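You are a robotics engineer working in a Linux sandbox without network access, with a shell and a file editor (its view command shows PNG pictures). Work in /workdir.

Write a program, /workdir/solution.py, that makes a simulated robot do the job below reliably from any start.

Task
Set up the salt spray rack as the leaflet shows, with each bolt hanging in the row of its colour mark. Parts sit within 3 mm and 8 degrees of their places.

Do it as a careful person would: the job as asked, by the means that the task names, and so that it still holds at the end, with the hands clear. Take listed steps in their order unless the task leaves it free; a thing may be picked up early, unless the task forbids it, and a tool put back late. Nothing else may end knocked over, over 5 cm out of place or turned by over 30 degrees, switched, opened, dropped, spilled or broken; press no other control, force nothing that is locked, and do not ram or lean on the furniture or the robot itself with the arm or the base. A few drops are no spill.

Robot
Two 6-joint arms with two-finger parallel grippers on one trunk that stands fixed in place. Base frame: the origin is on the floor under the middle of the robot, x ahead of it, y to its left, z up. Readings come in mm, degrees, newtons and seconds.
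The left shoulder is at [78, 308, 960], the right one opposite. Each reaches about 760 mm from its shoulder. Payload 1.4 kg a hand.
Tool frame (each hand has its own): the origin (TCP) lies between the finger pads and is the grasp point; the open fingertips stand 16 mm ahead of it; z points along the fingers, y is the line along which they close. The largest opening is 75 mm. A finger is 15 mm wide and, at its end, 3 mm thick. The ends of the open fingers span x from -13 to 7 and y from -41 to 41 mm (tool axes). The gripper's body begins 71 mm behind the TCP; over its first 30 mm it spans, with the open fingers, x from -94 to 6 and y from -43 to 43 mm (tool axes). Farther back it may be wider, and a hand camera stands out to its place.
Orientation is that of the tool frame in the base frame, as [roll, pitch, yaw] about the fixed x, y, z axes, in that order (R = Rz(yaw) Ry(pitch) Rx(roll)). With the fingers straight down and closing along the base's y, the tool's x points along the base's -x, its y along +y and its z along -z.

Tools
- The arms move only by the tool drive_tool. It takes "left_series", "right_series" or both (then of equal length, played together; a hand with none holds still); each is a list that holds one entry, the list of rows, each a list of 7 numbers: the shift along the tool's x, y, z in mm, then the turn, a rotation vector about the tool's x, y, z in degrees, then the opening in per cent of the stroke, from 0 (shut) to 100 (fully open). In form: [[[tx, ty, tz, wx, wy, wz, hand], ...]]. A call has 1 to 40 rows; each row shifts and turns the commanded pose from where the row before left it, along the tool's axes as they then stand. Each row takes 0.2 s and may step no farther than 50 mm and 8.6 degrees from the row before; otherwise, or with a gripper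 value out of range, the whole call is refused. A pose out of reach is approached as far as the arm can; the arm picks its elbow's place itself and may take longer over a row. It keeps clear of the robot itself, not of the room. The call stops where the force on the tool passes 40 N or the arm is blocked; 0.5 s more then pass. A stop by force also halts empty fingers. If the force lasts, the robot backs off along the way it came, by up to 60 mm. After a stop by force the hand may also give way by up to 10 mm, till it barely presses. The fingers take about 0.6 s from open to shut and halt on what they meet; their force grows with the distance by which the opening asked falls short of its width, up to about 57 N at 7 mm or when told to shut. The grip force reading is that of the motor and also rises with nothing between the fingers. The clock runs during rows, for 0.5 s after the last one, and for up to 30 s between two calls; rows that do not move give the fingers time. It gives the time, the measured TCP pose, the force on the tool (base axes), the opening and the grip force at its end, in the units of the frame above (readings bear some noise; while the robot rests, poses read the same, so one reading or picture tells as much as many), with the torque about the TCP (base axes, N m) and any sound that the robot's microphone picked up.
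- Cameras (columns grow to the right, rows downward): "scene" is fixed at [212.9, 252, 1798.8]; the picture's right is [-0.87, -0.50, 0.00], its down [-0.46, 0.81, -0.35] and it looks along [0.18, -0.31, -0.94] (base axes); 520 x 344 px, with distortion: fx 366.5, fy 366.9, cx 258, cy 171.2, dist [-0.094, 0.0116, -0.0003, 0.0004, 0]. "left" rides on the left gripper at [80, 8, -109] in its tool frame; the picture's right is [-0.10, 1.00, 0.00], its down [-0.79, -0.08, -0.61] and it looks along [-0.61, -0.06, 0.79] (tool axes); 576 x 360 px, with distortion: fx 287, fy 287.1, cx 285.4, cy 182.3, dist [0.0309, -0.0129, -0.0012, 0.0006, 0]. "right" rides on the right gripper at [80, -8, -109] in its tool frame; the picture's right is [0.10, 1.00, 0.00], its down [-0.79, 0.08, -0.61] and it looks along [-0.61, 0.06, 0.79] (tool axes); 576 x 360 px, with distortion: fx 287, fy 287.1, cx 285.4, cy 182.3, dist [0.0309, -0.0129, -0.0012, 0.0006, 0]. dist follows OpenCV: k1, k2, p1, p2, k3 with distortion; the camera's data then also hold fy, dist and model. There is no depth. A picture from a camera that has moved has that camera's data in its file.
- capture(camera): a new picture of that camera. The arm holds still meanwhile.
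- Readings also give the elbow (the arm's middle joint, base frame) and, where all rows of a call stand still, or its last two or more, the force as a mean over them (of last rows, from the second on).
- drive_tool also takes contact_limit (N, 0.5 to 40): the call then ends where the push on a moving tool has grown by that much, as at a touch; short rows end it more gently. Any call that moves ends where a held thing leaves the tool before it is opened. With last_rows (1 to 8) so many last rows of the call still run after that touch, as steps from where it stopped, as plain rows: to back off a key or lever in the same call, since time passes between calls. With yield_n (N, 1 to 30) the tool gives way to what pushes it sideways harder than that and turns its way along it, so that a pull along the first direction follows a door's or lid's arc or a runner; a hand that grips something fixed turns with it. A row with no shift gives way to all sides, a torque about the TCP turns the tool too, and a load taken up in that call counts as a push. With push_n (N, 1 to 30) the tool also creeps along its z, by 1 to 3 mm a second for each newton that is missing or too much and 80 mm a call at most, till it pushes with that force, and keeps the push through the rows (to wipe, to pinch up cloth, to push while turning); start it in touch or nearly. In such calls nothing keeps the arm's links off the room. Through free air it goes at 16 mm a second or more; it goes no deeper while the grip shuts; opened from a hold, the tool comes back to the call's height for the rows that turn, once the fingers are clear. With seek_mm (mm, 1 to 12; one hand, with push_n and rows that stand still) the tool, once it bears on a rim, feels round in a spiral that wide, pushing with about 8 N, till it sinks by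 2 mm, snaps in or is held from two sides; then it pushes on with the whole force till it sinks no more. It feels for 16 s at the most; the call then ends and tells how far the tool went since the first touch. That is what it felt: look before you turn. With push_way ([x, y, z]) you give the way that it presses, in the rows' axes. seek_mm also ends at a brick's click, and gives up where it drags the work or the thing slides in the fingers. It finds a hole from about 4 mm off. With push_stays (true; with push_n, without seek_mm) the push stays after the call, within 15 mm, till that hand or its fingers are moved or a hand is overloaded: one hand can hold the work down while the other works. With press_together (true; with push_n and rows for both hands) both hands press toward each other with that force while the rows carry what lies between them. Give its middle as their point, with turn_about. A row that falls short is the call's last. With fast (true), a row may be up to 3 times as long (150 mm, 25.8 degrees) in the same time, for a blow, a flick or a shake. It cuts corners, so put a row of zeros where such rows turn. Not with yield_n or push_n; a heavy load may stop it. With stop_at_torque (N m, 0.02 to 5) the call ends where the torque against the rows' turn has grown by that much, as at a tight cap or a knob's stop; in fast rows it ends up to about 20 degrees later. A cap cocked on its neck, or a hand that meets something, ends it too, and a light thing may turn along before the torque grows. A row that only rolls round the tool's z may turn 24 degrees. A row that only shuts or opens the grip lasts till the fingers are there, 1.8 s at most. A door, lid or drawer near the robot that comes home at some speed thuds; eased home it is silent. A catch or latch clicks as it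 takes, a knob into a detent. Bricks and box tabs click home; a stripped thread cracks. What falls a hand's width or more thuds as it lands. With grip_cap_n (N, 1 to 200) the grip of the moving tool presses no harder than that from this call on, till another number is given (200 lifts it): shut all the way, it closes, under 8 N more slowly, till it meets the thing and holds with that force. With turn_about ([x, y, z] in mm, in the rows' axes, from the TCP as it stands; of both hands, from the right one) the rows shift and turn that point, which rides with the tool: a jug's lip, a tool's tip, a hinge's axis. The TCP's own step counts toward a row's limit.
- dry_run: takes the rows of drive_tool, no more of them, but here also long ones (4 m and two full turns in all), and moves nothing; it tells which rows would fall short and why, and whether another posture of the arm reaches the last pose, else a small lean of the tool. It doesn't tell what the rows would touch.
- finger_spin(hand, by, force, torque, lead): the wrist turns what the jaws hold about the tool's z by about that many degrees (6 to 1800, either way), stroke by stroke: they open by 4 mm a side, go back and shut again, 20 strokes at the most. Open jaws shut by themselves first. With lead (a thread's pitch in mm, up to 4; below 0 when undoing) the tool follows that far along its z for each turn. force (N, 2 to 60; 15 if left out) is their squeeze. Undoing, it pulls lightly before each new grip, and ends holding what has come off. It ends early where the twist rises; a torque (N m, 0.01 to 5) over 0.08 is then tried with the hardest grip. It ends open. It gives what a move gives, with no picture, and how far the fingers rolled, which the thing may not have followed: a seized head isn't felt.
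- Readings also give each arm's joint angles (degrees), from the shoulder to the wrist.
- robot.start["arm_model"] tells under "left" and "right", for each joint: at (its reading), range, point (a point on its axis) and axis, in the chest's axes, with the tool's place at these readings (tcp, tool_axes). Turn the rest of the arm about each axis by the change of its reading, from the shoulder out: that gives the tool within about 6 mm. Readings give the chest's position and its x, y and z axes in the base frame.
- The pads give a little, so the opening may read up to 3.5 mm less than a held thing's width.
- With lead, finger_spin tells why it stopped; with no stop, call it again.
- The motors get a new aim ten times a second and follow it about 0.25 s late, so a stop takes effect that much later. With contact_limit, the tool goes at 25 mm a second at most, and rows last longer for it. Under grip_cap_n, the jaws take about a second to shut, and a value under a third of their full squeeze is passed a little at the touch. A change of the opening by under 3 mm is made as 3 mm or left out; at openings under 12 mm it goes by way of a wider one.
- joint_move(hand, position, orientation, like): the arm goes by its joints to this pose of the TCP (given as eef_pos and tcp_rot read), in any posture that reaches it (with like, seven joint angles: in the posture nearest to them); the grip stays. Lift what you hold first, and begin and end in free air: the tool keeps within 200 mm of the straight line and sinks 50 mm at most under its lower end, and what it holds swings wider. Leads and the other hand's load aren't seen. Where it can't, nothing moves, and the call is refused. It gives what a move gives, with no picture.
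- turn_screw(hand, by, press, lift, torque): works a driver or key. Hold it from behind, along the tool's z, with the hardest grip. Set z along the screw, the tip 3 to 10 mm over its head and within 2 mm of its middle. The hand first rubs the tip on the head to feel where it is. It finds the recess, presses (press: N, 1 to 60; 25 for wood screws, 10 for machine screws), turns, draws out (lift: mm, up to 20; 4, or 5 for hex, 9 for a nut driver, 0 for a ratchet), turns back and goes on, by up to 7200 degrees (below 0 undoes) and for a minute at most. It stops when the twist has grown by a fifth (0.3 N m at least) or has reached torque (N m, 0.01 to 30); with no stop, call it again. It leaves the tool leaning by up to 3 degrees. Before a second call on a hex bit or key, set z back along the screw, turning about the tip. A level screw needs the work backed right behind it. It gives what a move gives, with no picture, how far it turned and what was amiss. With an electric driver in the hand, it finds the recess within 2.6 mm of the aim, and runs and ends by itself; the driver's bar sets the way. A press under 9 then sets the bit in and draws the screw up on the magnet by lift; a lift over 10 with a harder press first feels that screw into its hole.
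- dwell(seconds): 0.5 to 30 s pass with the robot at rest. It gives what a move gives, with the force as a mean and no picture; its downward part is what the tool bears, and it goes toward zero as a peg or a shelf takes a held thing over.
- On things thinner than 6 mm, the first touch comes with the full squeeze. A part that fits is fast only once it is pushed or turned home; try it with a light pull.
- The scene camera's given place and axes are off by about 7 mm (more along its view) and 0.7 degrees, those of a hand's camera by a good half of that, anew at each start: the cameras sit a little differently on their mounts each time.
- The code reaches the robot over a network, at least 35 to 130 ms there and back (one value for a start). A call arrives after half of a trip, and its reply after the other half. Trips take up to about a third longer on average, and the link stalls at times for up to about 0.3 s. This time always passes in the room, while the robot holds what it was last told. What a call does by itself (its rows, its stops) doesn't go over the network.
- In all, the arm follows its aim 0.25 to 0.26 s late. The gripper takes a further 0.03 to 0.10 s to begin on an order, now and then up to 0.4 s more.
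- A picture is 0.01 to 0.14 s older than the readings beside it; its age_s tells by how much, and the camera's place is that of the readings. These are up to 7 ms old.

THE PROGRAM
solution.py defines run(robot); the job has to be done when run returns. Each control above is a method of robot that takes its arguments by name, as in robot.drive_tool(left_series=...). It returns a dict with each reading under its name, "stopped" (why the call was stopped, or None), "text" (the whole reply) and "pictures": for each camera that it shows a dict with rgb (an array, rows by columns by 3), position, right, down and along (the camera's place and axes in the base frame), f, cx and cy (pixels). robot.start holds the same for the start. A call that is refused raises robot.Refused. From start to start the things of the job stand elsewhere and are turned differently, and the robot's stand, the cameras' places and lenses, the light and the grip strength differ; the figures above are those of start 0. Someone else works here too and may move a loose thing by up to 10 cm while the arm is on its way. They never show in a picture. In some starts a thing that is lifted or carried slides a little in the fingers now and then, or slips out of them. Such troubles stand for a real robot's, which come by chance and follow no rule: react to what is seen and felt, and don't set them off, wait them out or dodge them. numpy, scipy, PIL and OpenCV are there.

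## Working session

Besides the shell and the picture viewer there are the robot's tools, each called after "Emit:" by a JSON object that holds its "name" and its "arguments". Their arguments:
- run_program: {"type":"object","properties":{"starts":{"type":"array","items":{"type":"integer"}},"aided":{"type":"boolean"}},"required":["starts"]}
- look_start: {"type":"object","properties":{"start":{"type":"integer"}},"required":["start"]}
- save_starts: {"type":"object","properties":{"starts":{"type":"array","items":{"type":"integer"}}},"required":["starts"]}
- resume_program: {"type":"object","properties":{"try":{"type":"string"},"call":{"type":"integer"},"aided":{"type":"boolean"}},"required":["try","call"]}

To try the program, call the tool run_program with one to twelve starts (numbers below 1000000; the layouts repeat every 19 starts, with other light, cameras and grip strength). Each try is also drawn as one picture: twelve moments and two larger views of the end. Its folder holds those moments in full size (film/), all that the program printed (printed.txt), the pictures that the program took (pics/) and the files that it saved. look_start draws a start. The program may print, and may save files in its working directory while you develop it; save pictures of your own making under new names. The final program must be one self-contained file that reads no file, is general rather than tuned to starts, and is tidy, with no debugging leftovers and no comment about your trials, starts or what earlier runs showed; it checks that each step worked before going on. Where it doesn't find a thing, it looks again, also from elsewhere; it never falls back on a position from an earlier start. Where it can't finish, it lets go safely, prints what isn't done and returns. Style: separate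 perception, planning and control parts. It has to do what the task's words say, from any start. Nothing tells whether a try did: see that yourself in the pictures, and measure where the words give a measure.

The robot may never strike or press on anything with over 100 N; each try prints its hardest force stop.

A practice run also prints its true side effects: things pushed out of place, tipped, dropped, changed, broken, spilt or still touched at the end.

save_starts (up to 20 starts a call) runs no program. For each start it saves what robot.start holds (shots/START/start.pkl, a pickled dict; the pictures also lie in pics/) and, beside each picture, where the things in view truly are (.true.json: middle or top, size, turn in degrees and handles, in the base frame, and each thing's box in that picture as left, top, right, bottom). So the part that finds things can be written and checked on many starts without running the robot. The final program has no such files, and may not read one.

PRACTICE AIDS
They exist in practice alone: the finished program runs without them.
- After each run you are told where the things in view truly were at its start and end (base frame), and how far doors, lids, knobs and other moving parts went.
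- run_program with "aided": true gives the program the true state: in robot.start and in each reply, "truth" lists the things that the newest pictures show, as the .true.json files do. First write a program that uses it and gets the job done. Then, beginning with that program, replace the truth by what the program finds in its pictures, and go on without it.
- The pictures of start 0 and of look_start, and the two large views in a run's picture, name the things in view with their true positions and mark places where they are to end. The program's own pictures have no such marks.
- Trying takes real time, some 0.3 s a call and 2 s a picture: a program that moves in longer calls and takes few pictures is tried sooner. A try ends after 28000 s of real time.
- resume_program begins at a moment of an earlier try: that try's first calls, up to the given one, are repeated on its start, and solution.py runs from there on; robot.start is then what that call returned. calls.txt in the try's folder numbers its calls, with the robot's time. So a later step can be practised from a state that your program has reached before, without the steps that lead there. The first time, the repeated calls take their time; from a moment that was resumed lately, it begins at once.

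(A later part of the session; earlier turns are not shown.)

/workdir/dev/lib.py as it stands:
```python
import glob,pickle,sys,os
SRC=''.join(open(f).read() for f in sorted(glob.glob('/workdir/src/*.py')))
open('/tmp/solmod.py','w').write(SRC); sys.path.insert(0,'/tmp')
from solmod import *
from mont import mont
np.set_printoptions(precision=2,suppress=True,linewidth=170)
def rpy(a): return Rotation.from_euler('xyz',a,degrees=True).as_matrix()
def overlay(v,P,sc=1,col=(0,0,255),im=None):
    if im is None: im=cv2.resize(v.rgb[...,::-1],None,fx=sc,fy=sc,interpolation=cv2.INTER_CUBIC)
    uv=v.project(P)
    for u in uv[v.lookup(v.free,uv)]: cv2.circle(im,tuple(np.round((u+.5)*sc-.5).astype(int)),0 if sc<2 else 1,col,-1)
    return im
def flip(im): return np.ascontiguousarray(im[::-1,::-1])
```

Emit:
{"name": "run_program", "arguments": {"starts": [0,3,7,14,16,11], "aided": true}}

```text
start 0: the program ran to its end; ended at 533 s after 323 calls; force stops 0; side effects: none; picture: runs/013_start0/film.png
truly, at the start (base frame, mm): plated sample nut middle [679.0, -213.0, 747.0], turned 103.0 degrees; plated sample nut middle [578.0, -465.0, 759.0], turned -10.0 degrees; rack post middle [430.0, 265.0, 792.0], turned -90.0 degrees; rack post middle [430.0, 213.0, 792.0], turned -90.0 degrees; rack post middle [430.0, 161.0, 792.0], turned -90.0 degrees; rack post middle [430.0, 109.0, 792.0], turned -90.0 degrees; rack deck middle [560.0, 190.0, 775.0], turned -90.0 degrees; zinc sample bolt middle [633.0, -351.0, 782.0], turned 69.0 degrees; zinc sample bolt middle [477.0, -347.0, 782.0], turned 123.0 degrees; yellow sample bolt middle [365.0, -192.0, 770.0], turned -142.0 degrees; yellow sample bolt middle [458.0, -270.0, 782.0], turned -101.0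 degrees; black sample bolt middle [655.0, -453.0, 770.0], turned -39.0 degrees; black sample bolt middle [363.0, -467.0, 770.0], turned -67.0 degrees; fog collector tube middle [318.0, -358.0, 756.0], turned -94.0 degrees; fog collector funnel middle [471.0, -503.0, 764.0], turned 76.0 degrees
truly, at the end (base frame, mm): plated sample nut middle [475.0, -205.0, 775.0], turned 150.0 degrees; plated sample nut middle [475.0, -159.0, 775.0], turned -30.0 degrees; rack post middle [466.0, 36.0, 796.0], turned -120.0 degrees; rack post middle [554.0, 37.0, 796.0], turned -106.0 degrees; rack post middle [467.0, -114.0, 796.0], turned -121.0 degrees; rack post middle [555.0, -113.0, 796.0], turned -104.0 degrees; rack deck middle [510.0, -39.0, 839.0], turned -90.0 degrees; zinc sample bolt middle [544.0, 7.0, 812.0], turned 151.0 degrees; zinc sample bolt middle [476.0, 6.0, 812.0], turned -148.0 degrees; yellow sample bolt middle [544.0, -38.0, 812.0], turned -149.0 degrees; yellow sample bolt middle [476.0, -39.0, 812.0], turned -31.0 degrees; black sample bolt middle [476.0, -84.0, 812.0], turned 31.0 degrees; black sample bolt middle [545.0, -84.0, 812.0], turned 31.0 degrees; fog collector tube middle [539.0, -183.0, 799.0], turned 162.0 degrees; fog collector funnel middle [538.0, -184.0, 854.0], turned 105.0 degrees
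a yellow bolt: the bolt does not show where it was set down
The rack is set up.

start 3: the program ran to its end; ended at 426 s after 235 calls; force stops 0; side effects: none; picture: runs/013_start3/film.png
truly, at the start (base frame, mm): plated sample nut middle [310.0, -444.0, 752.0], turned -88.0 degrees; plated sample nut middle [608.0, -412.0, 752.0], turned -83.0 degrees; rack post middle [380.0, 265.0, 792.0], turned -90.0 degrees; rack post middle [380.0, 213.0, 792.0], turned -90.0 degrees; rack post middle [380.0, 161.0, 792.0], turned -90.0 degrees; rack post middle [380.0, 109.0, 792.0], turned -90.0 degrees; rack deck middle [510.0, 190.0, 775.0], turned -90.0 degrees; zinc sample bolt middle [495.0, -453.0, 782.0], turned 8.0 degrees; zinc sample bolt middle [371.0, -194.0, 782.0], turned 92.0 degrees; yellow sample bolt middle [445.0, -392.0, 782.0], turned -168.0 degrees; yellow sample bolt middle [277.0, -479.0, 750.0], turned 86.0 degrees; black sample bolt middle [314.0, -261.0, 750.0], turned 163.0 degrees; black sample bolt middle [625.0, -467.0, 770.0], turned -25.0 degrees; fog collector tube middle [431.0, -316.0, 794.0], turned 38.0 degrees; fog collector funnel middle [604.0, -273.0, 764.0], turned 133.0 degrees; salt spray rack base middle [460.0, -85.0, 770.0], turned -90.0 degrees
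truly, at the end (base frame, mm): plated sample nut middle [425.0, -158.0, 775.0], turned 35.0 degrees; plated sample nut middle [290.0, -615.0, 747.0], turned 90.0 degrees; rack post middle [380.0, 265.0, 792.0], turned -90.0 degrees; rack post middle [380.0, 213.0, 792.0], turned -90.0 degrees; rack post middle [380.0, 161.0, 792.0], turned -90.0 degrees; rack post middle [380.0, 109.0, 792.0], turned -90.0 degrees; rack deck middle [510.0, 190.0, 775.0], turned -90.0 degrees; zinc sample bolt middle [495.0, -453.0, 782.0], turned 8.0 degrees; zinc sample bolt middle [371.0, -194.0, 782.0], turned 92.0 degrees; yellow sample bolt middle [445.0, -392.0, 782.0], turned -168.0 degrees; yellow sample bolt middle [277.0, -479.0, 750.0], turned 86.0 degrees; black sample bolt middle [314.0, -261.0, 750.0], turned 163.0 degrees; black sample bolt middle [625.0, -467.0, 770.0], turned -25.0 degrees; fog collector tube middle [431.0, -316.0, 794.0], turned 38.0 degrees; fog collector funnel middle [604.0, -273.0, 764.0], turned 133.0 degrees; orange cloth middle [579.0, -582.0, 761.0], its own corners [[646.0, -555.0, 757.0], [626.0, -667.0, 762.0], [633.0, -611.0, 792.0], [542.0, -496.0, 741.0]], 22% lying open
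a nut: the nut does not show where it was set down
a nut: the nut sticks on its way down
a nut: the nut sticks on its way down
a nut: the nut sticks on its way down
Giving up: debug cap
Not done: a nut
Not done: a nut
Not done: a post
Not done: a post
Not done: a post
Not done: a post
Not done: the deck
Not done: a zinc bolt
Not done: a zinc bolt
Not done: a yellow bolt
Not done: a yellow bolt
Not done: a black bolt
Not done: a black bolt
Not done: the collector tube
Not done: the funnel
The rack is not finished.

start 7: the program ran to its end; ended at 726 s after 417 calls; force stops 0; side effects: none; picture: runs/013_start7/film.png
truly, at the start (base frame, mm): plated sample nut middle [308.0, -172.0, 759.0], turned -109.0 degrees; plated sample nut middle [489.0, -124.0, 759.0], turned 59.0 degrees; rack post middle [280.0, 365.0, 792.0], turned -90.0 degrees; rack post middle [280.0, 313.0, 792.0], turned -90.0 degrees; rack post middle [280.0, 261.0, 792.0], turned -90.0 degrees; rack post middle [280.0, 209.0, 792.0], turned -90.0 degrees; rack deck middle [410.0, 290.0, 775.0], turned -90.0 degrees; zinc sample bolt middle [369.0, -343.0, 782.0], turned -16.0 degrees; zinc sample bolt middle [548.0, -241.0, 750.0], turned 40.0 degrees; yellow sample bolt middle [189.0, -163.0, 770.0], turned 135.0 degrees; yellow sample bolt middle [240.0, -423.0, 770.0], turned -123.0 degrees; black sample bolt middle [337.0, -240.0, 782.0], turned -87.0 degrees; black sample bolt middle [338.0, -417.0, 770.0], turned 128.0 degrees; fog collector tube middle [513.0, -321.0, 782.0], turned 42.0 degrees; fog collector funnel middle [203.0, -312.0, 764.0], turned -15.0 degrees; salt spray rack base middle [360.0, 15.0, 770.0], turned -90.0 degrees
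truly, at the end (base frame, mm): plated sample nut middle [325.0, -59.0, 775.0], turned -90.0 degrees; plated sample nut middle [325.0, -103.0, 775.0], turned 29.0 degrees; rack post middle [405.0, -13.0, 796.0], turned -146.0 degrees; rack post middle [404.0, 138.0, 796.0], turned -123.0 degrees; rack post middle [316.0, -13.0, 796.0], turned -135.0 degrees; rack post middle [316.0, 137.0, 796.0], turned -89.0 degrees; rack deck middle [360.0, 63.0, 839.0], turned -90.0 degrees; zinc sample bolt middle [326.0, 108.0, 812.0], turned 89.0 degrees; yellow sample bolt middle [394.0, 62.0, 812.0], turned 89.0 degrees; yellow sample bolt middle [327.0, 63.0, 812.0], turned -150.0 degrees; black sample bolt middle [326.0, 17.0, 812.0], turned -31.0 degrees; black sample bolt middle [394.0, 17.0, 812.0], turned -150.0 degrees; fog collector tube middle [389.0, -83.0, 799.0], turned 75.0 degrees; fog collector funnel middle [388.0, -82.0, 854.0], turned -60.0 degrees; orange cloth middle [479.0, -482.0, 761.0], its own corners [[546.0, -455.0, 757.0], [526.0, -567.0, 762.0], [533.0, -511.0, 792.0], [442.0, -396.0, 741.0]], 22% lying open
a zinc bolt: the bolt does not show where it was set down
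the bolt sticks on its way down
the bolt sticks on its way down
the bolt sticks on its way down
the bolt sticks on its way down
a yellow bolt: the bolt sticks on its way down
The rack is set up.

start 14: the program ran to its end; ended at 619 s after 363 calls; force stops 0; side effects: none; picture: runs/013_start14/film.png
truly, at the start (base frame, mm): plated sample nut middle [466.0, -228.0, 759.0], turned -84.0 degrees; plated sample nut middle [366.0, -379.0, 747.0], turned -42.0 degrees; rack post middle [430.0, 315.0, 792.0], turned -90.0 degrees; rack post middle [430.0, 263.0, 792.0], turned -90.0 degrees; rack post middle [430.0, 211.0, 792.0], turned -90.0 degrees; rack post middle [430.0, 159.0, 792.0], turned -90.0 degrees; rack deck middle [560.0, 240.0, 775.0], turned -90.0 degrees; zinc sample bolt middle [362.0, -264.0, 751.0], turned -24.0 degrees; zinc sample bolt middle [489.0, -304.0, 782.0], turned 143.0 degrees; yellow sample bolt middle [662.0, -164.0, 770.0], turned -85.0 degrees; yellow sample bolt middle [568.0, -390.0, 782.0], turned -95.0 degrees; black sample bolt middle [478.0, -508.0, 750.0], turned 14.0 degrees; black sample bolt middle [356.0, -349.0, 751.0], turned -38.0 degrees; fog collector tube middle [683.0, -226.0, 779.0], turned 75.0 degrees; fog collector funnel middle [667.0, -381.0, 764.0], turned -91.0 degrees; orange cloth middle [629.0, -532.0, 761.0], its own corners [[696.0, -505.0, 757.0], [676.0, -617.0, 762.0], [683.0, -561.0, 792.0], [592.0, -446.0, 741.0]], 22% lying open
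truly, at the end (base frame, mm): plated sample nut middle [475.0, -109.0, 775.0], turned -30.0 degrees; plated sample nut middle [474.0, -152.0, 775.0], turned -29.0 degrees; rack post middle [467.0, -63.0, 796.0], turned -136.0 degrees; rack post middle [466.0, 87.0, 796.0], turned -120.0 degrees; rack post middle [555.0, 87.0, 796.0], turned -105.0 degrees; rack post middle [555.0, -63.0, 796.0], turned -105.0 degrees; rack deck middle [511.0, 12.0, 839.0], turned -90.0 degrees; zinc sample bolt middle [477.0, 58.0, 812.0], turned 91.0 degrees; zinc sample bolt middle [544.0, 58.0, 812.0], turned -149.0 degrees; yellow sample bolt middle [477.0, 12.0, 812.0], turned -90.0 degrees; yellow sample bolt middle [545.0, 13.0, 812.0], turned -91.0 degrees; black sample bolt middle [477.0, -33.0, 812.0], turned 30.0 degrees; black sample bolt middle [545.0, -32.0, 812.0], turned 91.0 degrees; fog collector tube middle [539.0, -133.0, 799.0], turned 97.0 degrees; fog collector funnel middle [539.0, -134.0, 854.0], turned -62.0 degrees
a zinc bolt: the bolt has moved
a yellow bolt: the bolt does not show where it was set down
The rack is set up.

start 16: the program ran to its end; ended at 604 s after 362 calls; force stops 0; side effects: none; picture: runs/013_start16/film.png
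truly, at the start (base frame, mm): plated sample nut middle [371.0, -352.0, 754.0], turned 17.0 degrees; plated sample nut middle [390.0, -85.0, 759.0], turned -147.0 degrees; rack post middle [430.0, 365.0, 792.0], turned -90.0 degrees; rack post middle [430.0, 313.0, 792.0], turned -90.0 degrees; rack post middle [430.0, 261.0, 792.0], turned -90.0 degrees; rack post middle [430.0, 209.0, 792.0], turned -90.0 degrees; rack deck middle [560.0, 290.0, 775.0], turned -90.0 degrees; zinc sample bolt middle [677.0, -152.0, 770.0], turned 108.0 degrees; zinc sample bolt middle [359.0, -245.0, 770.0], turned -166.0 degrees; yellow sample bolt middle [668.0, -85.0, 770.0], turned -122.0 degrees; yellow sample bolt middle [621.0, -344.0, 782.0], turned -155.0 degrees; black sample bolt middle [619.0, -244.0, 782.0], turned 100.0 degrees; black sample bolt middle [409.0, -152.0, 782.0], turned 2.0 degrees; fog collector tube middle [697.0, -292.0, 756.0], turned -91.0 degrees; fog collector funnel middle [469.0, -424.0, 764.0], turned 166.0 degrees; salt spray rack base middle [510.0, 15.0, 770.0], turned -90.0 degrees
truly, at the end (base frame, mm): plated sample nut middle [475.0, -104.0, 775.0], turned 150.0 degrees; plated sample nut middle [475.0, -59.0, 775.0], turned -90.0 degrees; rack post middle [555.0, 137.0, 796.0], turned -119.0 degrees; rack post middle [467.0, -13.0, 796.0], turned -121.0 degrees; rack post middle [467.0, 137.0, 796.0], turned -104.0 degrees; rack post middle [555.0, -13.0, 796.0], turned -106.0 degrees; rack deck middle [510.0, 62.0, 839.0], turned -90.0 degrees; zinc sample bolt middle [477.0, 107.0, 812.0], turned 150.0 degrees; zinc sample bolt middle [544.0, 106.0, 812.0], turned -150.0 degrees; yellow sample bolt middle [477.0, 62.0,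 812.0], turned -88.0 degrees; yellow sample bolt middle [544.0, 62.0, 812.0], turned -150.0 degrees; black sample bolt middle [544.0, 17.0, 812.0], turned 150.0 degrees; black sample bolt middle [477.0, 16.0, 812.0], turned 30.0 degrees; fog collector tube middle [538.0, -83.0, 799.0], turned -155.0 degrees; fog collector funnel middle [539.0, -83.0, 854.0], turned -149.0 degrees
a yellow bolt: the bolt does not show where it was set down
The rack is set up.

start 11: the program ran to its end; ended at 638 s after 362 calls; force stops 0; side effects: none; picture: runs/013_start11/film.png
truly, at the start (base frame, mm): plated sample nut middle [435.0, -345.0, 759.0], turned 171.0 degrees; plated sample nut middle [637.0, -446.0, 747.0], turned 28.0 degrees; rack post middle [380.0, 265.0, 792.0], turned -90.0 degrees; rack post middle [380.0, 213.0, 792.0], turned -90.0 degrees; rack post middle [380.0, 161.0, 792.0], turned -90.0 degrees; rack post middle [380.0, 109.0, 792.0], turned -90.0 degrees; rack deck middle [510.0, 190.0, 775.0], turned -90.0 degrees; zinc sample bolt middle [324.0, -511.0, 770.0], turned -49.0 degrees; zinc sample bolt middle [370.0, -196.0, 782.0], turned 144.0 degrees; yellow sample bolt middle [627.0, -226.0, 750.0], turned 56.0 degrees; yellow sample bolt middle [297.0, -195.0, 770.0], turned -123.0 degrees; black sample bolt middle [447.0, -440.0, 782.0], turned -10.0 degrees; black sample bolt middle [634.0, -306.0, 750.0], turned -60.0 degrees; fog collector tube middle [294.0, -265.0, 782.0], turned -160.0 degrees; fog collector funnel middle [331.0, -410.0, 776.0], turned 171.0 degrees; salt spray rack base middle [460.0, -85.0, 770.0], turned -90.0 degrees
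truly, at the end (base frame, mm): plated sample nut middle [426.0, -159.0, 775.0], turned 151.0 degrees; plated sample nut middle [426.0, -204.0, 775.0], turned 30.0 degrees; rack post middle [417.0, 37.0, 796.0], turned -121.0 degrees; rack post middle [417.0, -113.0, 796.0], turned -120.0 degrees; rack post middle [505.0, 37.0, 796.0], turned -89.0 degrees; rack post middle [505.0, -113.0, 796.0], turned -121.0 degrees; rack deck middle [461.0, -37.0, 839.0], turned -90.0 degrees; zinc sample bolt middle [495.0, 7.0, 812.0], turned 32.0 degrees; zinc sample bolt middle [427.0, 7.0, 812.0], turned -149.0 degrees; yellow sample bolt middle [428.0, -38.0, 812.0], turned 150.0 degrees; black sample bolt middle [428.0, -83.0, 812.0], turned -32.0 degrees; fog collector tube middle [489.0, -182.0, 799.0], turned -161.0 degrees; fog collector funnel middle [490.0, -181.0, 854.0], turned -158.0 degrees; orange cloth middle [579.0, -582.0, 761.0], its own corners [[646.0, -555.0, 757.0], [626.0, -667.0, 762.0], [633.0, -611.0, 792.0], [542.0, -496.0, 741.0]], 22% lying open
a post: the post is not where it was
The rack is set up.
```

```bash
cd /workdir
grep -vE "^    look|refit|reach" runs/013_start3/log.txt | cut -c1-200 | head -120
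```

```text
  found nut None [ 302.07 -437.61  751.78] [1.   0.03 0.  ]
  found bolt black [ 617.28 -460.03  776.  ] [-0.  0.  1.]
  found bolt zinc [ 487.06 -446.23  788.  ] [-0.  0.  1.]
  found bolt yellow [ 263.24 -471.07  750.89] [-0.99  0.13  0.09]
  found bolt black [ 304.74 -259.79  750.89] [-0.24 -0.97  0.09]
  found bolt yellow [ 436.83 -385.3   788.  ] [ 0. -0.  1.]
  found bolt zinc [ 362.97 -187.36  788.  ] [-0.  0.  1.]
  found tube None [ 423.17 -309.46  794.5 ] [ 0. -0.  1.]
  found funnel None [ 596.05 -266.06  768.  ] [-0.  0.  1.]
STEP a nut (-35.0, -74.0, 768.0) try 1
  found nut None [ 599.48 -405.13  751.78] [0.99 0.11 0.  ]
STEP a nut (-35.0, -74.0, 768.0) try 2
  hop 33.1 take 26.2 direct 33.1 arm -1 width 26.8 at 7.0 tilt 54 skew 32 goal
  hop 54.8 take 23.8 direct 1001.3 arm -1 width 27.7 at 7.0 tilt 26 skew 9 (array([ 280., -610.,  745.]), array([0.3 , 0.3 , 0.91]))
    at grip [ 0.43 -1.73 -0.38] [-0.35 -0.33  0.36]
    gripped 29.1 40.2
    inspect  0.1 0.35 52 9.3 [-0.02  0.79 -0.11 -0.04 -0.11  0.06] [-5.83 -0.22  0.02 -0.03 -1.38 -0.91]
      held err [ 0.3  -0.39  0.27] tilt 96.3 90
    inspect  0.29 0.4 52 0.9 [ 0.49  0.67  0.28  0.14 -0.08  0.02] [ 0.75  0.88  0.09  0.32  2.1  -0.32]
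      held err [-0.6  -1.21  1.  ] tilt 96.3 90
    inspect  0.18 0.32 50 2.8 [ 0.02 -0.01  0.02 -0.   -0.   -0.  ] [ 1.04 -0.34  0.37  0.1   3.47 -0.37]
      held err [0.24 0.09 0.79] tilt 179.9 32
    hover [-0.81 -2.93 29.79 -0.02  0.1  -0.03]
    peck 0 8 [-3.94 -1.83 20.7  -1.3   0.5   0.11] lead [0. 0. 0. 0. 0. 0.] [-2.7, -2.6, 5.1]
    peck 0 13 [-3.9  -0.68 12.74 -0.71  0.6   0.05] lead [0. 0. 0. 0. 0. 0.] [-3.2, -1.0, 4.6]
    down 1.4488596548952728 [-3.59 -0.27 11.56 -0.69  0.52  0.1 ] [-3.8, 0.2, 6.5]
    down 1.4488596548952728 [-3.6  -0.28 11.27 -0.76  0.41  0.14] [-4.2, -0.7, 9.1]
    down 1.4488596548952728 [-3.64 -0.31 11.26 -0.98  0.41  0.27] [-3.8, 0.9, 9.1]
    down 1.4488596548952728 [-3.66 -0.33 11.07 -1.18  0.34  0.46] [-3.5, 1.6, 10.8]
      OFF nut [ 417.06 -151.98  775.  ] [  4.06   2.02 -12.  ] 38
a nut: the nut does not show where it was set down
STEP a nut (-35.0, -74.0, 768.0) try 3
STEP a nut (-35.0, -74.0, 768.0) try 4
  hop 59.0 take 25.6 direct 1003.3 arm -1 width 27.7 at 7.0 tilt 26 skew 9 (array([ 280., -610.,  745.]), array([0.3 , 0.3 , 0.91]))
    at grip [-2.84  0.14  1.08] [-0.05  0.6   0.02]
    at grip [-1.6  -0.94  0.82] [-0.13  0.81  0.02]
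    gripped 26.4 39.8
    inspect  0.21 0.27 58 2.2 [-0.94 -0.94  0.43  0.03  0.23  1.02] [-1.53 -0.25 -0.65 -0.41  1.74  1.16]
      held err [-3.   -0.57 -0.36] tilt 90.2 90
    inspect SLID 0.32 0.48 58 2.5 [-0.4  -0.36 -0.26 -0.05 -0.11 -0.05] [-2.02  0.25 -0.27 -0.31  0.54  1.43]
      held err [-1.87 -0.89  1.12] tilt 91.1 90
    inspect SLID 0.32 0.65 43 4.5 [-0.03 -0.   -0.02 -0.    0.01 -0.  ] [ 0.36  0.04  3.71 -0.28 -0.34  0.27]
      held err [-0.27 -1.33  2.19] tilt 154.7 156
    inspect  0.79 0.8 46 0.2 [ 0.02 -0.01  0.02 -0.01  0.01  0.  ] [-0.62  0.06  0.98 -0.17  0.74  0.03]
      held err [-0.39 -0.55  1.3 ] tilt 155.1 156
    down 0.0 [-0.15  0.5   1.68  0.28 -0.25 -0.12] [-0.2, 1.0, 3.9]
    down 0.0 [ 2.33 -0.83  1.8   0.07 -1.33  0.25] [-1.6, 3.5, 5.6]
      OFF nut [ 282. -608.  747.] [-4.  1.  0.] 180
    placed [ 6.14 25.86]
STEP a nut (-35.0, -74.0, 768.0) try 5
  hop 5.1 take 2.8 direct 5.1 arm -1 width 24.0 at 7.0 tilt 1 skew 0 goal
    at grip [ 0.14 -0.11 -0.33] [-0.12 -0.04  0.2 ]
    gripped 23.2 39.3
    inspect  0.47 0.49 44 0.5 [ 0.29 -0.05  0.    0.02 -0.37 -0.11] [-0.31  0.02  0.21  0.06 -2.14  0.  ]
      held err [-0.62  0.24 -0.05] tilt 1.1 179
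    inspect  0.53 0.6 43 0.8 [-0.18 -0.01 -0.1  -0.05 -0.23  0.05] [-0.84  0.13  0.73 -0.06  2.32  0.44]
      held err [-1.47  0.39  0.68] tilt 1.2 179
    inspect  0.54 0.63 43 0.8 [-0.03  0.01 -0.02 -0.01 -0.01  0.  ] [-0.44  0.31  0.74  0.34  2.58  0.24]
      held err [-1.14  0.35  0.58] tilt 0.3 179
    hover [-0.36 -0.68 31.6  -0.28 -0.06 -0.21]
    peck 0 8 [-1.58  0.39 29.03  0.24  0.28 -0.  ] lead [0. 0. 0. 0. 0. 0.] [2.3, 1.5, 8.8]
    peck 0 13 [-0.37  0.56 28.74  0.4   0.13 -0.11] lead [0. 0. 0. 0. 0. 0.] [-1.0, -0.2, 9.7]
    inspect  0.55 0.54 43 0.3 [-1.4   0.19 -0.07 -0.21 -0.28 -0.08] [-1.58  0.17 -0.16 -0.2  -1.75 -0.07]
      held err [-0.2   0.49 -1.16] tilt 0.7 179
      seen [ 0.6   1.58 26.86  0.64 -0.25  0.11]
    peck 1 8 [-0.15 -0.05 13.08  0.05  0.05  0.08] lead [-0.36 -0.95  0.   -0.19  0.07 -0.05] [-1.0, 0.1, 2.5]
    down 0.0 [ 0.2  -0.37 12.82  0.05 -0.04 -0.03] [-1.7, -0.9, 8.5]
    down 0.0 [ 0.3  -0.48 12.82  0.05 -0.04 -0.03] [-1.8, 0.9, 9.0]
    down 0.0 [ 0.09  0.25 12.72  0.05 -0.04  0.07] [-0.8, -1.3, 11.7]
    down 0.0 [ 0.3  -0.28 12.72  0.06 -0.04 -0.03] [-2.7, -1.3, 12.4]
    inspect  0.5 0.57 43 0.6 [-0.18  0.22 -0.11  0.11  0.18 -0.  ] [-0.03  0.29  0.1   0.08  2.96  0.22]
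      held err [ 0.26  1.12 -1.42] tilt 0.4 180
    inspect  0.54 0.6 43 0.5 [-0.02  0.   -0.01 -0.    0.02  0.  ] [ 0.22  0.09  0.14  0.17  2.52 -0.16]
      held err [ 2.3  -1.23 -1.34] tilt 0.3 179
    down 0.0 [ 0.23 -0.57 -1.   -0.01 -0.08 -0.01] [-2.6, 2.9, 2.2]
    placed [3.94 0.7 ]
a nut: the nut sticks on its way down
STEP a nut (-35.0, -74.0, 768.0) try 6
  hop 5.2 take 2.8 direct 5.2 arm -1 width 24.0 at 7.0 tilt 1 skew 0 goal
    at grip [ 0.15 -0.56  0.24] [ 0.14  0.15 -0.12]
    gripped 23.2 39.4
    inspect  0.53 0.53 45 0.3 [ 0.44 -0.08  0.01 -0.16 -0.28  0.21] [-0.04 -0.02  0.38 -0.11 -1.24  0.27]
      held err [-0.43  1.88 -0.32] tilt 0.9 180
    inspect  0.6 0.64 45 0.4 [-0.07  0.07  0.02 -0.1  -0.17  0.13] [-1.13  0.21  1.06 -0.16 -1.68  0.64]
      held err [-0.84  1.13 -0.03] tilt 1.7 179
    inspect SLID 0.38 0.63 45 1.6 [ 0.05  0.02  0.03  0.    0.   -0.  ] [-0.26  0.25  2.51  0.16  2.84 -0.23]
      held err [-0.94  1.32  0.59] tilt 2.9 179
    inspect  0.61 0.62 45 0.3 [-0.   -0.01  0.    0.01 -0.    0.  ] [-1.08 -0.01  1.53  0.06 -0.55  0.28]
      held err [-1.24  0.81  1.29] tilt 0.1 177
    hover [-0.37 -2.25 30.32 -0.11 -0.03 -0.39]
    peck 0 8 [-1.4  -0.26 15.19  0.06  0.53  0.03] lead [0. 0. 0. 0. 0. 0.] [0.0, 0.0, 4.1]
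    peck 0 13 [-1.3  -0.45 15.12  0.01  0.48 -0.26] lead [0. 0. 0. 0. 0. 0.] [2.2, 0.2, 7.0]
    inspect  0.49 0.58 45 1.0 [ 1.66  0.05  0.04 -0.07  0.24 -0.03] [-0.61 -0.12  3.   -0.01  0.42  0.03]
      held err [-2.98  1.01  2.08] tilt 0.8 178
      seen [-3.2  -0.02 17.11  0.13  0.74 -0.12]
    peck 1 8 [ 3.28 -0.73 23.46 -0.08 -0.45  0.01] lead [ 1.92  0.01  0.   -0.04 -0.22  0.06] [-0.6, -0.1, 6.2]
    peck 1 13 [ 2.87  0.39 23.24  0.   -0.39  0.02] lead [ 1.92  0.01  0.   -0.04 -0.22  0.06] [-4.2, -1.5, 8.9]
    inspect  0.67 0.66 45 1.0 [-1.6  -0.19  0.04  0.14 -0.12  0.03] [-2.77 -0.1   0.89 -0.03 -5.52  0.09]
      held err [-1.38  0.96  0.52] tilt 0.6 176
      seen [ 4.56 -0.11 21.55 -0.19 -0.59 -0.05]
    peck 2 8 [-1.62  0.24 15.56 -0.19  0.39  0.18] lead [-0.81  0.08  0.    0.02 -0.04  0.08] [-0.3, -0.6, 4.2]
    peck 2 13 [-1.53 -0.05 15.37 -0.29  0.3   0.15] lead [-0.81  0.08  0.    0.02 -0.04  0.08] [2.3, 1.7, 6.0]
    inspect  0.54 0.6 45 1.2 [1.55 0.06 0.03 0.07 0.12 0.17] [-0.74 -0.    2.35  0.02 -5.3   0.3 ]
      held err [-2.9   1.11  2.04] tilt 0.6 178
      seen [-3.09  0.03 17.06 -0.3   0.46 -0.02]
    peck 3 8 [ 3.34 -0.3  23.46  0.29 -0.43 -0.11] lead [ 1.2   0.26  0.    0.11 -0.18  0.09] [4.8, 1.9, 7.5]
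    peck 3 13 [ 3.1  -0.1  23.26  0.24 -0.38 -0.08] lead [ 1.2   0.26  0.    0.11 -0.18  0.09] [3.3, 0.2, 9.5]
    inspect  0.59 0.7 45 0.9 [-1.54 -0.09  0.04  0.04 -0.59  0.08] [-2.78  0.01  0.84  0.05 -5.28  0.04]
      held err [-1.94  0.68  0.35] tilt 1.0 177
      seen [ 5.05 -0.34 21.38  0.22 -1.03 -0.07]
    peck 4 8 [-1.81  0.52 15.32 -0.13  0.2   0.28] lead [-2.39  0.32  0.    0.04  0.13  0.13] [1.9, 0.3, 3.6]
    peck 4 13 [-1.5  -0.84 15.23 -0.12  0.21 -0.02] lead [-2.39  0.32  0.    0.04  0.13  0.13] [0.6, 0.6, 5.7]
    inspect  0.54 0.59 45 0.6 [ 1.45  0.04  0.03  0.11 -0.21 -0.02] [ 0.79  0.09  1.26 -0.02  2.    0.05]
      held err [-3.26  0.39  2.92] tilt 0.2 178
      seen [-3.39  0.31 16.94 -0.21  0.01  0.38]
    peck 5 8 [ 1.31  0.43 22.67  0.09 -0.17  0.12] lead [ 0.46 -0.27  0.    0.11  0.12 -0.06] [1.2, 1.7, 6.9]
    peck 5 13 [ 1.49  0.23 22.55  0.2  -0.06 -0.07] lead [ 0.46 -0.27  0.    0.11  0.12 -0.06] [-0.3, 0.2, 8.8]
    inspect  0.61 0.69 45 0.7 [-1.56 -0.04  0.01 -0.04 -0.61  0.18] [-2.49  0.06  0.58 -0.07 -3.94  0.1 ]
      held err [-1.72  0.33  0.93] tilt 0.7 178
      seen [ 3.23 -0.69 20.96  0.23 -0.7  -0.45]
```

```bash
cd /workdir; grep -nE "^    look|STEP|refit nut" runs/013_start3/log.txt | sed -n 30,75p | cut -c1-130; cd dev; python show.py 013_start3 19 20 21 22 23 24 25 26 27 -f -r
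```

```text
79:    look 24 r t 150.1 0.63 784 [-0.51 -0.27 -1.22 -0.09  0.01 -0.16]
80:    look 25 r t 152.7 0.63 538 [-0.12 -0.35 -0.07 -0.07 -0.08  0.01]
81:    look 26 r t 157.8 0.63 746 [-1.16 -0.32 -0.77 -0.18  0.21  0.03]
82:    look 27 r t 160.2 0.64 704 [-0.8   0.55  0.54  0.02 -0.09  0.1 ]
87:    refit nut 0.27 319 [-2.08 -1.05 -0.15  0.56 -1.41  7.85]
88:    refit nut 0.27 319 [-2.08 -1.05 -0.15  0.56 -1.41  7.85]
89:    refit nut 0.19 270 [-2.03 -4.33  0.73 -0.07 -0.03 11.3 ]
90:STEP a nut (-35.0, -74.0, 768.0) try 4
92:    look 28 r t 174.1 0.63 106 [-1.23 -0.52  0.12 -0.06  0.25  0.01]
93:    refit nut 0.69 61 [ 0.32 -0.17  0.07 -0.22  0.35  0.71]
97:    look 29 r t 181.8 0.55 88 [-0.76  0.06 -0.43 -0.12  0.07 -0.04]
101:    look 30 r t 183.5 0.62 97 [-0.96  1.13 -0.26  0.04  0.22  0.07]
104:    look 31 r t 192.6 0.62 21 [0. 0. 0. 0. 0. 0.]
107:    look 32 r t 197.8 0.46 17 [0. 0. 0. 0. 0. 0.]
112:    look 33 r t 203.6 0.58 21 [0. 0. 0. 0. 0. 0.]
114:    refit nut 0.79 75 [ 3.88 -1.96  0.05  1.17 -0.03  0.15]
116:STEP a nut (-35.0, -74.0, 768.0) try 5
118:    look 34 r t 210.9 0.5 54 [-0.15  1.09 -1.25  0.22  0.11  0.03]
119:    refit nut 0.67 75 [ 0.27  1.56 -0.1  -0.21 -0.38  0.11]
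122:    look 35 r t 216.3 0.67 18 [0. 0. 0. 0. 0. 0.]
126:    look 36 r t 218.2 0.56 32 [0. 0. 0. 0. 0. 0.]
129:    look 37 r t 225.6 0.66 572 [-0.82  0.43  0.09 -0.01 -0.08  0.12]
136:    look 38 r t 230.4 0.66 566 [-0.46  0.81  0.06  0.03 -0.11  0.14]
146:    look 39 r t 243.7 0.67 595 [ 1.19  0.27 -0.54  0.   -0.28 -0.07]
149:    look 40 r t 250.9 0.7 20 [0. 0. 0. 0. 0. 0.]
153:    look 41 r t 255.7 0.65 36 [ 0.57  1.69 -1.05  0.39 -0.17 -0.22]
154:    refit nut 0.71 77 [-0.13  3.86 -0.27 -0.55 -0.31  0.3 ]
157:STEP a nut (-35.0, -74.0, 768.0) try 6
159:    look 42 r t 258.5 0.6 38 [-0.06  0.7  -1.11  0.16  0.09  0.05]
160:    refit nut 0.68 63 [-0.37 -0.65 -0.03  0.25 -0.25  0.23]
163:    look 43 r t 264.2 0.72 17 [0. 0. 0. 0. 0. 0.]
167:    look 44 r t 265.9 0.66 25 [0. 0. 0. 0. 0. 0.]
170:    look 45 r t 273.1 0.67 562 [-0.09 -0.61  0.14 -0.06 -0.07 -0.05]
173:    look 46 r t 276.2 0.67 566 [ 0.33 -0.81 -0.07 -0.12 -0.09 -0.06]
180:    look 47 r t 279.9 0.67 512 [-0.24  0.35  0.08  0.05  0.01  0.11]
186:    look 48 r t 285.1 0.65 536 [ 0.06 -0.3   0.26 -0.05 -0.08 -0.  ]
192:    look 49 r t 289.4 0.67 513 [-0.    0.01 -0.22  0.05  0.04 -0.03]
198:    look 50 r t 294.6 0.66 530 [ 0.39 -0.16  0.08  0.01 -0.06 -0.08]
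204:    look 51 r t 298.9 0.66 513 [-0.44  1.11 -0.2   0.01  0.01  0.3 ]
210:    look 52 r t 304.0 0.66 534 [ 0.17 -0.87  0.36 -0.01 -0.03 -0.18]
220:    look 53 r t 317.5 0.67 597 [ 1.01  0.08 -0.23  0.02 -0.21 -0.11]
223:    look 54 r t 324.5 0.66 21 [0. 0. 0. 0. 0. 0.]
227:    look 55 r t 329.2 0.59 41 [ 0.36  0.23 -1.18  0.07  0.02  0.03]
228:    refit nut 0.69 62 [ 1.14  2.53 -0.21  0.02 -0.42  0.51]
231:STEP a nut (-35.0, -74.0, 768.0) try 7
233:    look 56 r t 331.7 0.65 39 [-0.08  0.3  -0.64  0.09  0.01 -0.08]
```

View /workdir/v/a.png

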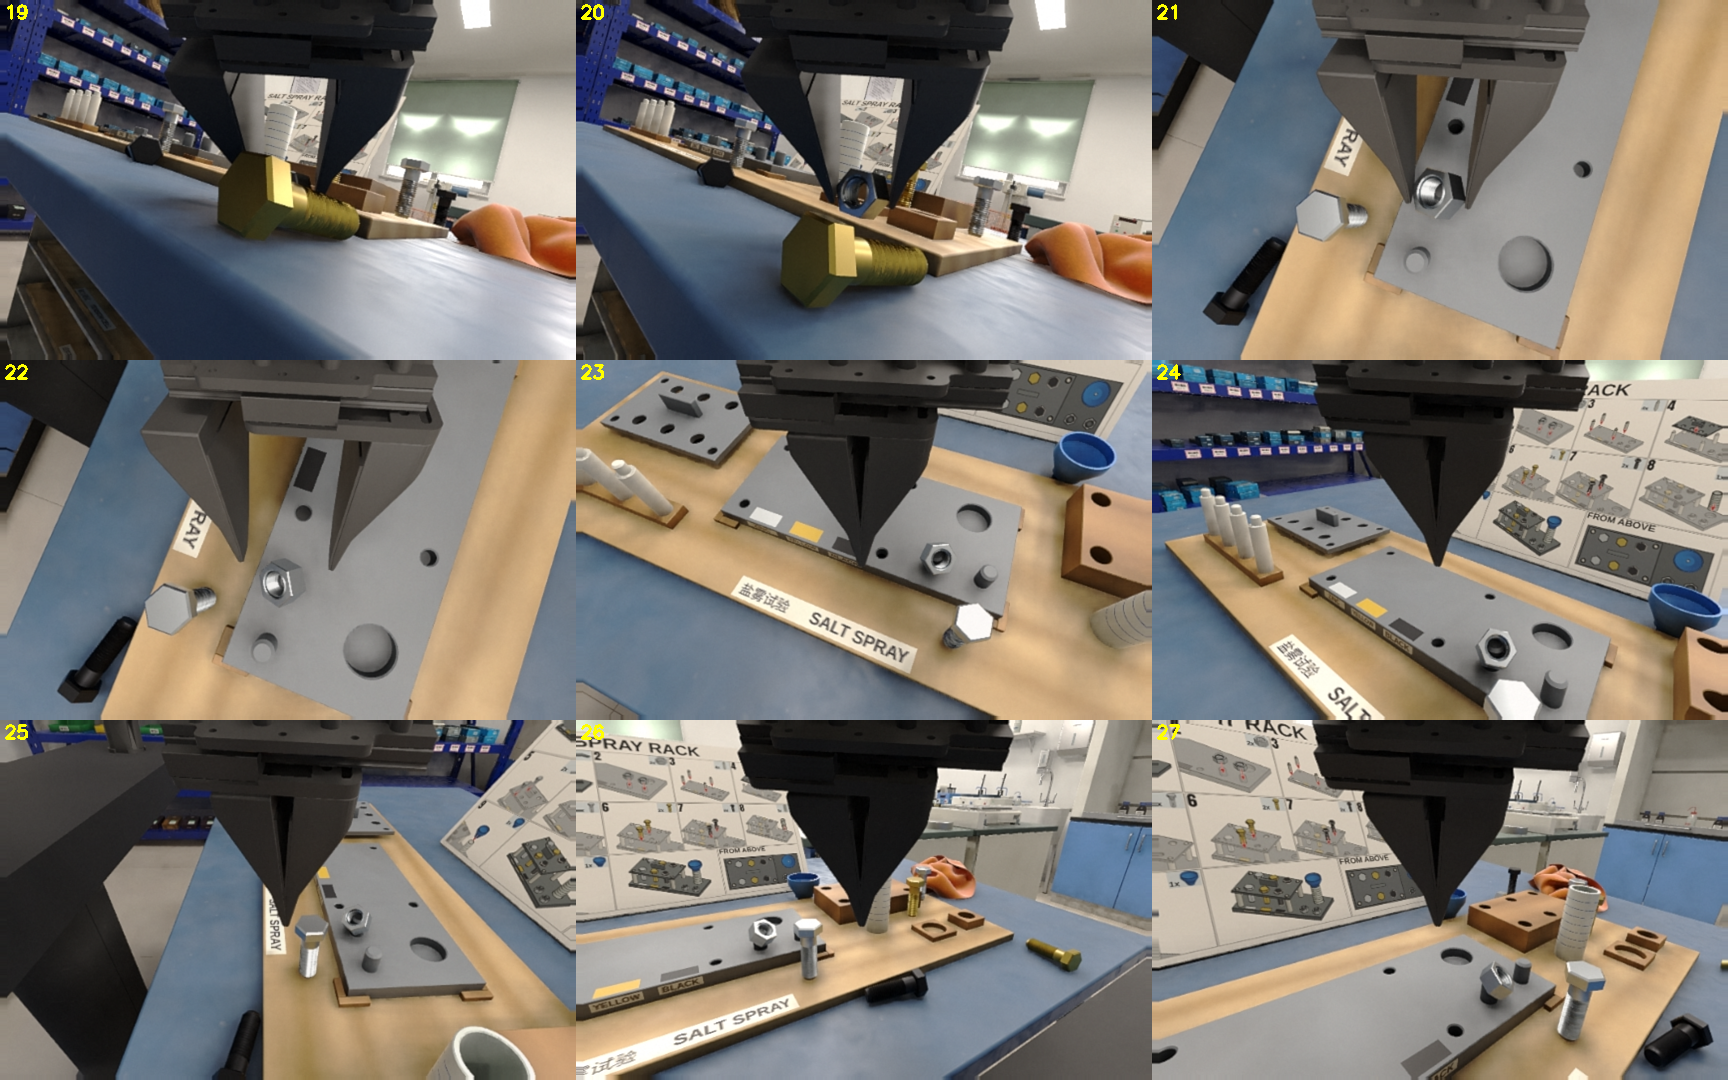

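```bash
cd /workdir; f() { grep -vE "^    look|reach" runs/$1/log.txt | cut -c1-170; }; f 013_start11 | grep -B4 -A12 "is not where" | grep -vE "inspect|held err"; echo ======; f 013_start7 | awk '/STEP a zinc bolt \(34/{p=1} p' | grep -vE "refit" | head -90
```

```text
  hop 1.0 take 0.6 direct 1.0 arm 1 width 16 at 53.0 tilt 25 skew 0 goal
  hop 0.9 take 0.4 direct 0.9 arm 1 width 16 at 53.0 tilt 25 skew 0 goal
  hop 1.0 take 0.6 direct 1.0 arm 1 width 16 at 53.0 tilt 25 skew 0 goal
    refit post 0.19 78 [ 1.38  0.38  0.2   0.69  0.55 -0.04]
a post: the post is not where it was
STEP a post (44.0, 122.0, 758.0) try 2
    refit post 0.51 312 [ 0.01 -0.13  0.45 -0.07 -0.67 -0.01]
    refit post 0.42 286 [ 0.27  0.48  0.11  0.43 -0.06  0.01]
    refit deck 0.62 1041 [-0.44 -0.67  0.3   0.12 -0.05 -0.01]
    refit post 0.45 297 [-0.24  0.42  1.6   1.18 -0.79 -0.3 ]
  found post None [364.97 207.53 793.2 ] [-0.01 -0.02  1.  ]
STEP a post (44.0, 122.0, 758.0) try 3
  hop 1.3 take 0.9 direct 1.3 arm 1 width 16 at 53.0 tilt 26 skew 0 goal
  hop 2.4 take 1.6 direct 2.4 arm 1 width 16 at 54.0 tilt 35 skew 0 goal
  hop 1.7 take 1.1 direct 1.7 arm 1 width 16 at 54.0 tilt 30 skew 0 goal
    refit post 0.65 79 [-0.38 -4.47  0.26  0.15  0.61  0.05]
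    at grip [-0.59  0.25 -0.44] [ 0.09  0.27 -0.1 ]
======
STEP a zinc bolt (34, 92.0, 781.7) try 1
  hop 2.3 take 1.4 direct 2.3 arm -1 width 24.0 at 55.0 tilt 30 skew 0 goal
  hop 60.7 take 19.6 direct 1000.5 arm -1 width 15.6 at 18.0 tilt 4 skew 14 (array([ 315., -501.,  748.]), array([-0.7 , -0.7 ,  0.09]))
    at grip [-0.31 -1.6  -0.1 ] [-0.37  0.05  0.16]
    gripped 23.4 51.0
    inspect  0.59 0.6 61 0.2 [ 0.21 -0.6  -0.11  0.39  0.48 -0.49] [ 0.06 -0.6   0.34  0.35  0.73 -0.82]
      held err [0.72 0.19 0.13] tilt 1.2 1
    inspect  0.56 0.61 61 0.7 [ 0.24 -0.34 -0.09  0.26  0.25 -0.15] [ 1.17 -0.94 -0.96  0.58  0.75 -0.88]
      held err [0.8  0.28 0.33] tilt 2.1 1
    inspect  0.56 0.59 61 0.8 [ 0.11 -0.16 -0.01  0.11  0.07 -0.05] [ 1.3  -0.66 -0.75  0.52  1.47 -0.42]
      held err [0.04 0.74 0.63] tilt 1.2 1
    hover [-1.06 -2.65 58.01 -0.96  0.3  -0.16]
    peck 0 8 [ 0.17 -0.49 40.82 -0.06  0.08 -0.02] lead [0. 0. 0. 0. 0. 0.] [-1.2, 0.2, 1.4]
    down 4.618114630238551 [ 1.18  0.92  5.66 -0.03 -0.02 -0.13] [2.8, 3.9, 3.8]
    down 4.618114630238551 [ 3.62  4.07  5.91  0.57 -0.54 -0.06] [0.8, -0.7, 3.6]
    placed [0.76 0.75]
STEP a zinc bolt (-34, 92.0, 781.7) try 1
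  hop 62.4 take 19.5 direct 1000.5 arm -1 width 15.6 at 18.0 tilt 4 skew 14 (array([ 315., -501.,  748.]), array([-0.7 , -0.7 ,  0.09]))
    at grip [ 0.38 -3.14 -0.27] [-0.63  0.11  0.17]
    at grip [ 0.38  1.6  -0.32] [-0.25 -0.03 -0.23]
    gripped 14.8 50.7
    inspect  0.3 0.35 70 0.9 [ 0.22  0.5   0.09  0.04  0.3  -0.15] [ 1.14 -0.15 -0.68  0.13  1.49  0.71]
      held err [ 0.78 -0.57 -1.05] tilt 79.9 85
    inspect  0.18 0.32 70 4.8 [-0.04  0.11 -0.01 -0.06  0.   -0.16] [-1.15 -0.28 -5.29  0.07 -4.5   0.76]
      held err [ 1.74 -0.45 -0.4 ] tilt 79.8 85
    inspect  0.19 0.31 71 7.5 [ 0.01  0.02  0.   -0.01 -0.02  0.01] [  0.96  -0.57  -8.71  -0.16 -21.88   1.98]
      held err [-1.43  0.03 -1.61] tilt 85.5 89
    down 1.7362944771349476 [-0.02  0.79  1.07  0.27 -0.08  0.06] [2.5, -1.2, 2.2]
      OFF bolt [ 290.   -526.    750.89] [ 3.23 -7.77  0.36] 85
a zinc bolt: the bolt does not show where it was set down
STEP a zinc bolt (-34, 92.0, 781.7) try 2
  found bolt zinc [ 286.55 -518.7   750.47] [-0.78 -0.62  0.08]
STEP a zinc bolt (-34, 92.0, 781.7) try 3
  hop 20.0 take 13.7 direct 20.0 arm -1 width 26.8 at 55.0 tilt 29 skew 0 goal
    at grip [-1.42  2.63  0.72] [ 0.28  0.27 -0.06]
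    at grip [0.28 2.03 1.13] [0.76 0.29 0.24]
    gripped 25.6 50.8
    inspect  0.49 0.5 68 0.2 [ 0.26  1.42  0.95 -0.82 -0.8   1.23] [ 0.33  1.33  0.74 -0.58 -1.54  1.3 ]
      held err [-0.31 -2.19 -0.23] tilt 84.6 85
    inspect  0.59 0.61 66 0.6 [ 0.08 -1.07  0.31  0.7  -0.24 -0.72] [ 0.08 -1.33  0.29  0.68 -0.88 -1.44]
      held err [-0.08 -2.85 -0.3 ] tilt 83.9 83
    inspect  0.59 0.65 66 0.4 [-0.02 -0.14  0.02  0.07 -0.03 -0.09] [-0.19 -0.41  0.25  0.41 -0.49 -0.5 ]
      held err [0.01 1.14 1.45] tilt 1.1 1
    hover [-1.89 -2.14 57.23 -0.91  0.25  0.37]
    peck 0 8 [ 3.88  3.87 48.66  0.87 -0.77 -0.08] lead [0. 0. 0. 0. 0. 0.] [-0.7, -1.5, 4.0]
    peck 0 13 [ 1.41  2.11 38.45  0.23 -0.06 -0.05] lead [0. 0. 0. 0. 0. 0.] [0.2, 0.0, 0.4]
    down 4.3168740913702095 [-0.36  1.19  4.12 -0.34  0.03  0.13] [0.6, -0.4, 1.0]
    placed [1.21 2.46]
STEP a yellow bolt (34, 47.0, 781.7) try 1
  hop 5.5 take 0.3 direct 5.5 arm -1 width 24.0 at 55.0 tilt 21 skew 0 goal
  hop 6.5 take 1.3 direct 6.5 arm -1 width 24.0 at 55.0 tilt 20 skew 0 goal
    at grip [-0.8  -0.49 -0.19] [-0.18  0.16  0.08]
    gripped 23.2 50.8
    inspect  0.48 0.62 27 2.6 [-0.04 -0.66 -0.01  0.83  0.33  0.51] [ 3.1  -0.26  2.49  0.38  4.97  0.13]
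      held err [ 0.08 -0.78 -0.12] tilt 2.0 1
    inspect SLID 0.54 0.65 27 6.3 [-0.04 -0.21  0.02  0.11  0.03  0.11] [-9.68  0.36 -0.28 -0.11 -7.29 -0.12]
      held err [ 4.51 -3.04 -3.41] tilt 7.7 2
    inspect SLID 0.67 0.76 25 1.5 [ 0.01 -0.02  0.01  0.01  0.    0.  ] [ 0.26 -0.36  2.83  0.17  1.62  0.16]
      held err [ 2.26 -4.42 -6.69] tilt 1.7 6
    inspect  0.73 0.74 26 0.1 [-0.01 -0.01 -0.    0.01  0.    0.  ] [-0.48 -0.01  0.74  0.05  0.03  0.12]
      held err [ 2.56 -4.34 -6.73] tilt 0.3 5
    hover [-0.25 -1.21 62.38 -0.2  -0.05  0.22]
    peck 0 8 [-1.27 -0.18 43.4  -0.04  0.31 -0.01] lead [0. 0. 0. 0. 0. 0.] [1.8, 0.9, 3.5]
    down 0.0 [-3.16 15.92 42.02  6.16  2.18 -0.33] [4.5, -1.2, 12.4]
    down 0.0 [-1.82 16.91 42.12  7.03  1.93 -0.36] [0.7, -3.8, 12.8]
    down 0.0 [-1.71 18.76 41.82  7.33  1.84 -0.21] [-2.3, -7.1, 13.7]
    down 0.0 [-1.38 20.83 41.54  7.81  1.65 -0.27] [-0.4, -5.6, 14.7]
    inspect  0.68 0.74 26 0.2 [ 0.03 -0.06  0.1   0.07  0.05  0.04] [-0.66  0.09  1.41  0.06  0.2   0.06]
      held err [ 1.97 -3.26 -7.04] tilt 8.6 13
    inspect  0.67 0.72 26 0.4 [ 0.01 -0.    0.01  0.    0.01  0.01] [-1.24  0.21  1.2  -0.08 -0.34  0.14]
      held err [ 1.85 -4.43 -6.67] tilt 0.2 5
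    hover [ 0.99  1.6  38.38  0.07 -0.23  0.37]
    peck 0 8 [ 0.35  0.24 23.43  0.2   0.17 -0.12] lead [0. 0. 0. 0. 0. 0.] [0.2, 0.5, 2.4]
    down 0.0 [ 1.83  1.67 21.26  0.78 -0.22 -0.53] [2.9, -3.4, 12.3]
    down 0.0 [ 1.9   0.5  20.96  0.79 -0.22 -0.76] [1.0, -4.6, 14.2]
    down 0.0 [ 1.94  0.67 20.77  0.92 -0.25 -0.8 ] [3.1, -5.2, 15.6]
    down 0.0 [ 1.64  0.85 20.59  1.14 -0.23 -0.85] [1.4, -4.5, 17.8]
the bolt sticks on its way down
    inspect  0.66 0.72 26 0.9 [-0.09  0.06  0.04  0.02 -0.02  0.01] [-2.02  0.52  0.89 -0.15 -1.12 -0.21]
      held err [ 1.95 -3.57 -6.28] tilt 1.3 6
    inspect  0.65 0.7 26 1.2 [-0.04 -0.   -0.02  0.   -0.01  0.  ] [-2.04  0.43 -0.   -0.18 -1.58 -0.22]
      held err [ 1.66  3.65 -6.19] tilt 0.4 5
    hover [-1.41  1.84 38.82  0.32  0.2  -0.29]
    peck 0 8 [-0.49  1.82 23.43  0.26  0.13  0.23] lead [0. 0. 0. 0. 0. 0.] [0.9, 0.0, 1.2]
    down 0.0 [ 0.37  0.89 21.42 -0.13 -0.15  0.19] [1.5, 3.2, 10.9]
    down 0.0 [ 0.75  0.46 21.12 -0.42 -0.24  0.5 ] [-0.8, 2.7, 12.1]
    down 0.0 [ 1.16  0.36 20.82 -0.65 -0.42  0.84] [3.0, 4.3, 14.2]
    down 0.0 [ 0.96  0.23 20.62 -0.82 -0.33  0.94] [0.2, 2.3, 15.0]
the bolt sticks on its way down
    inspect  0.67 0.7 26 0.6 [-0.22  0.17 -0.08 -0.11 -0.17 -0.03] [-1.51  0.35  0.19 -0.19 -1.09 -0.09]
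```

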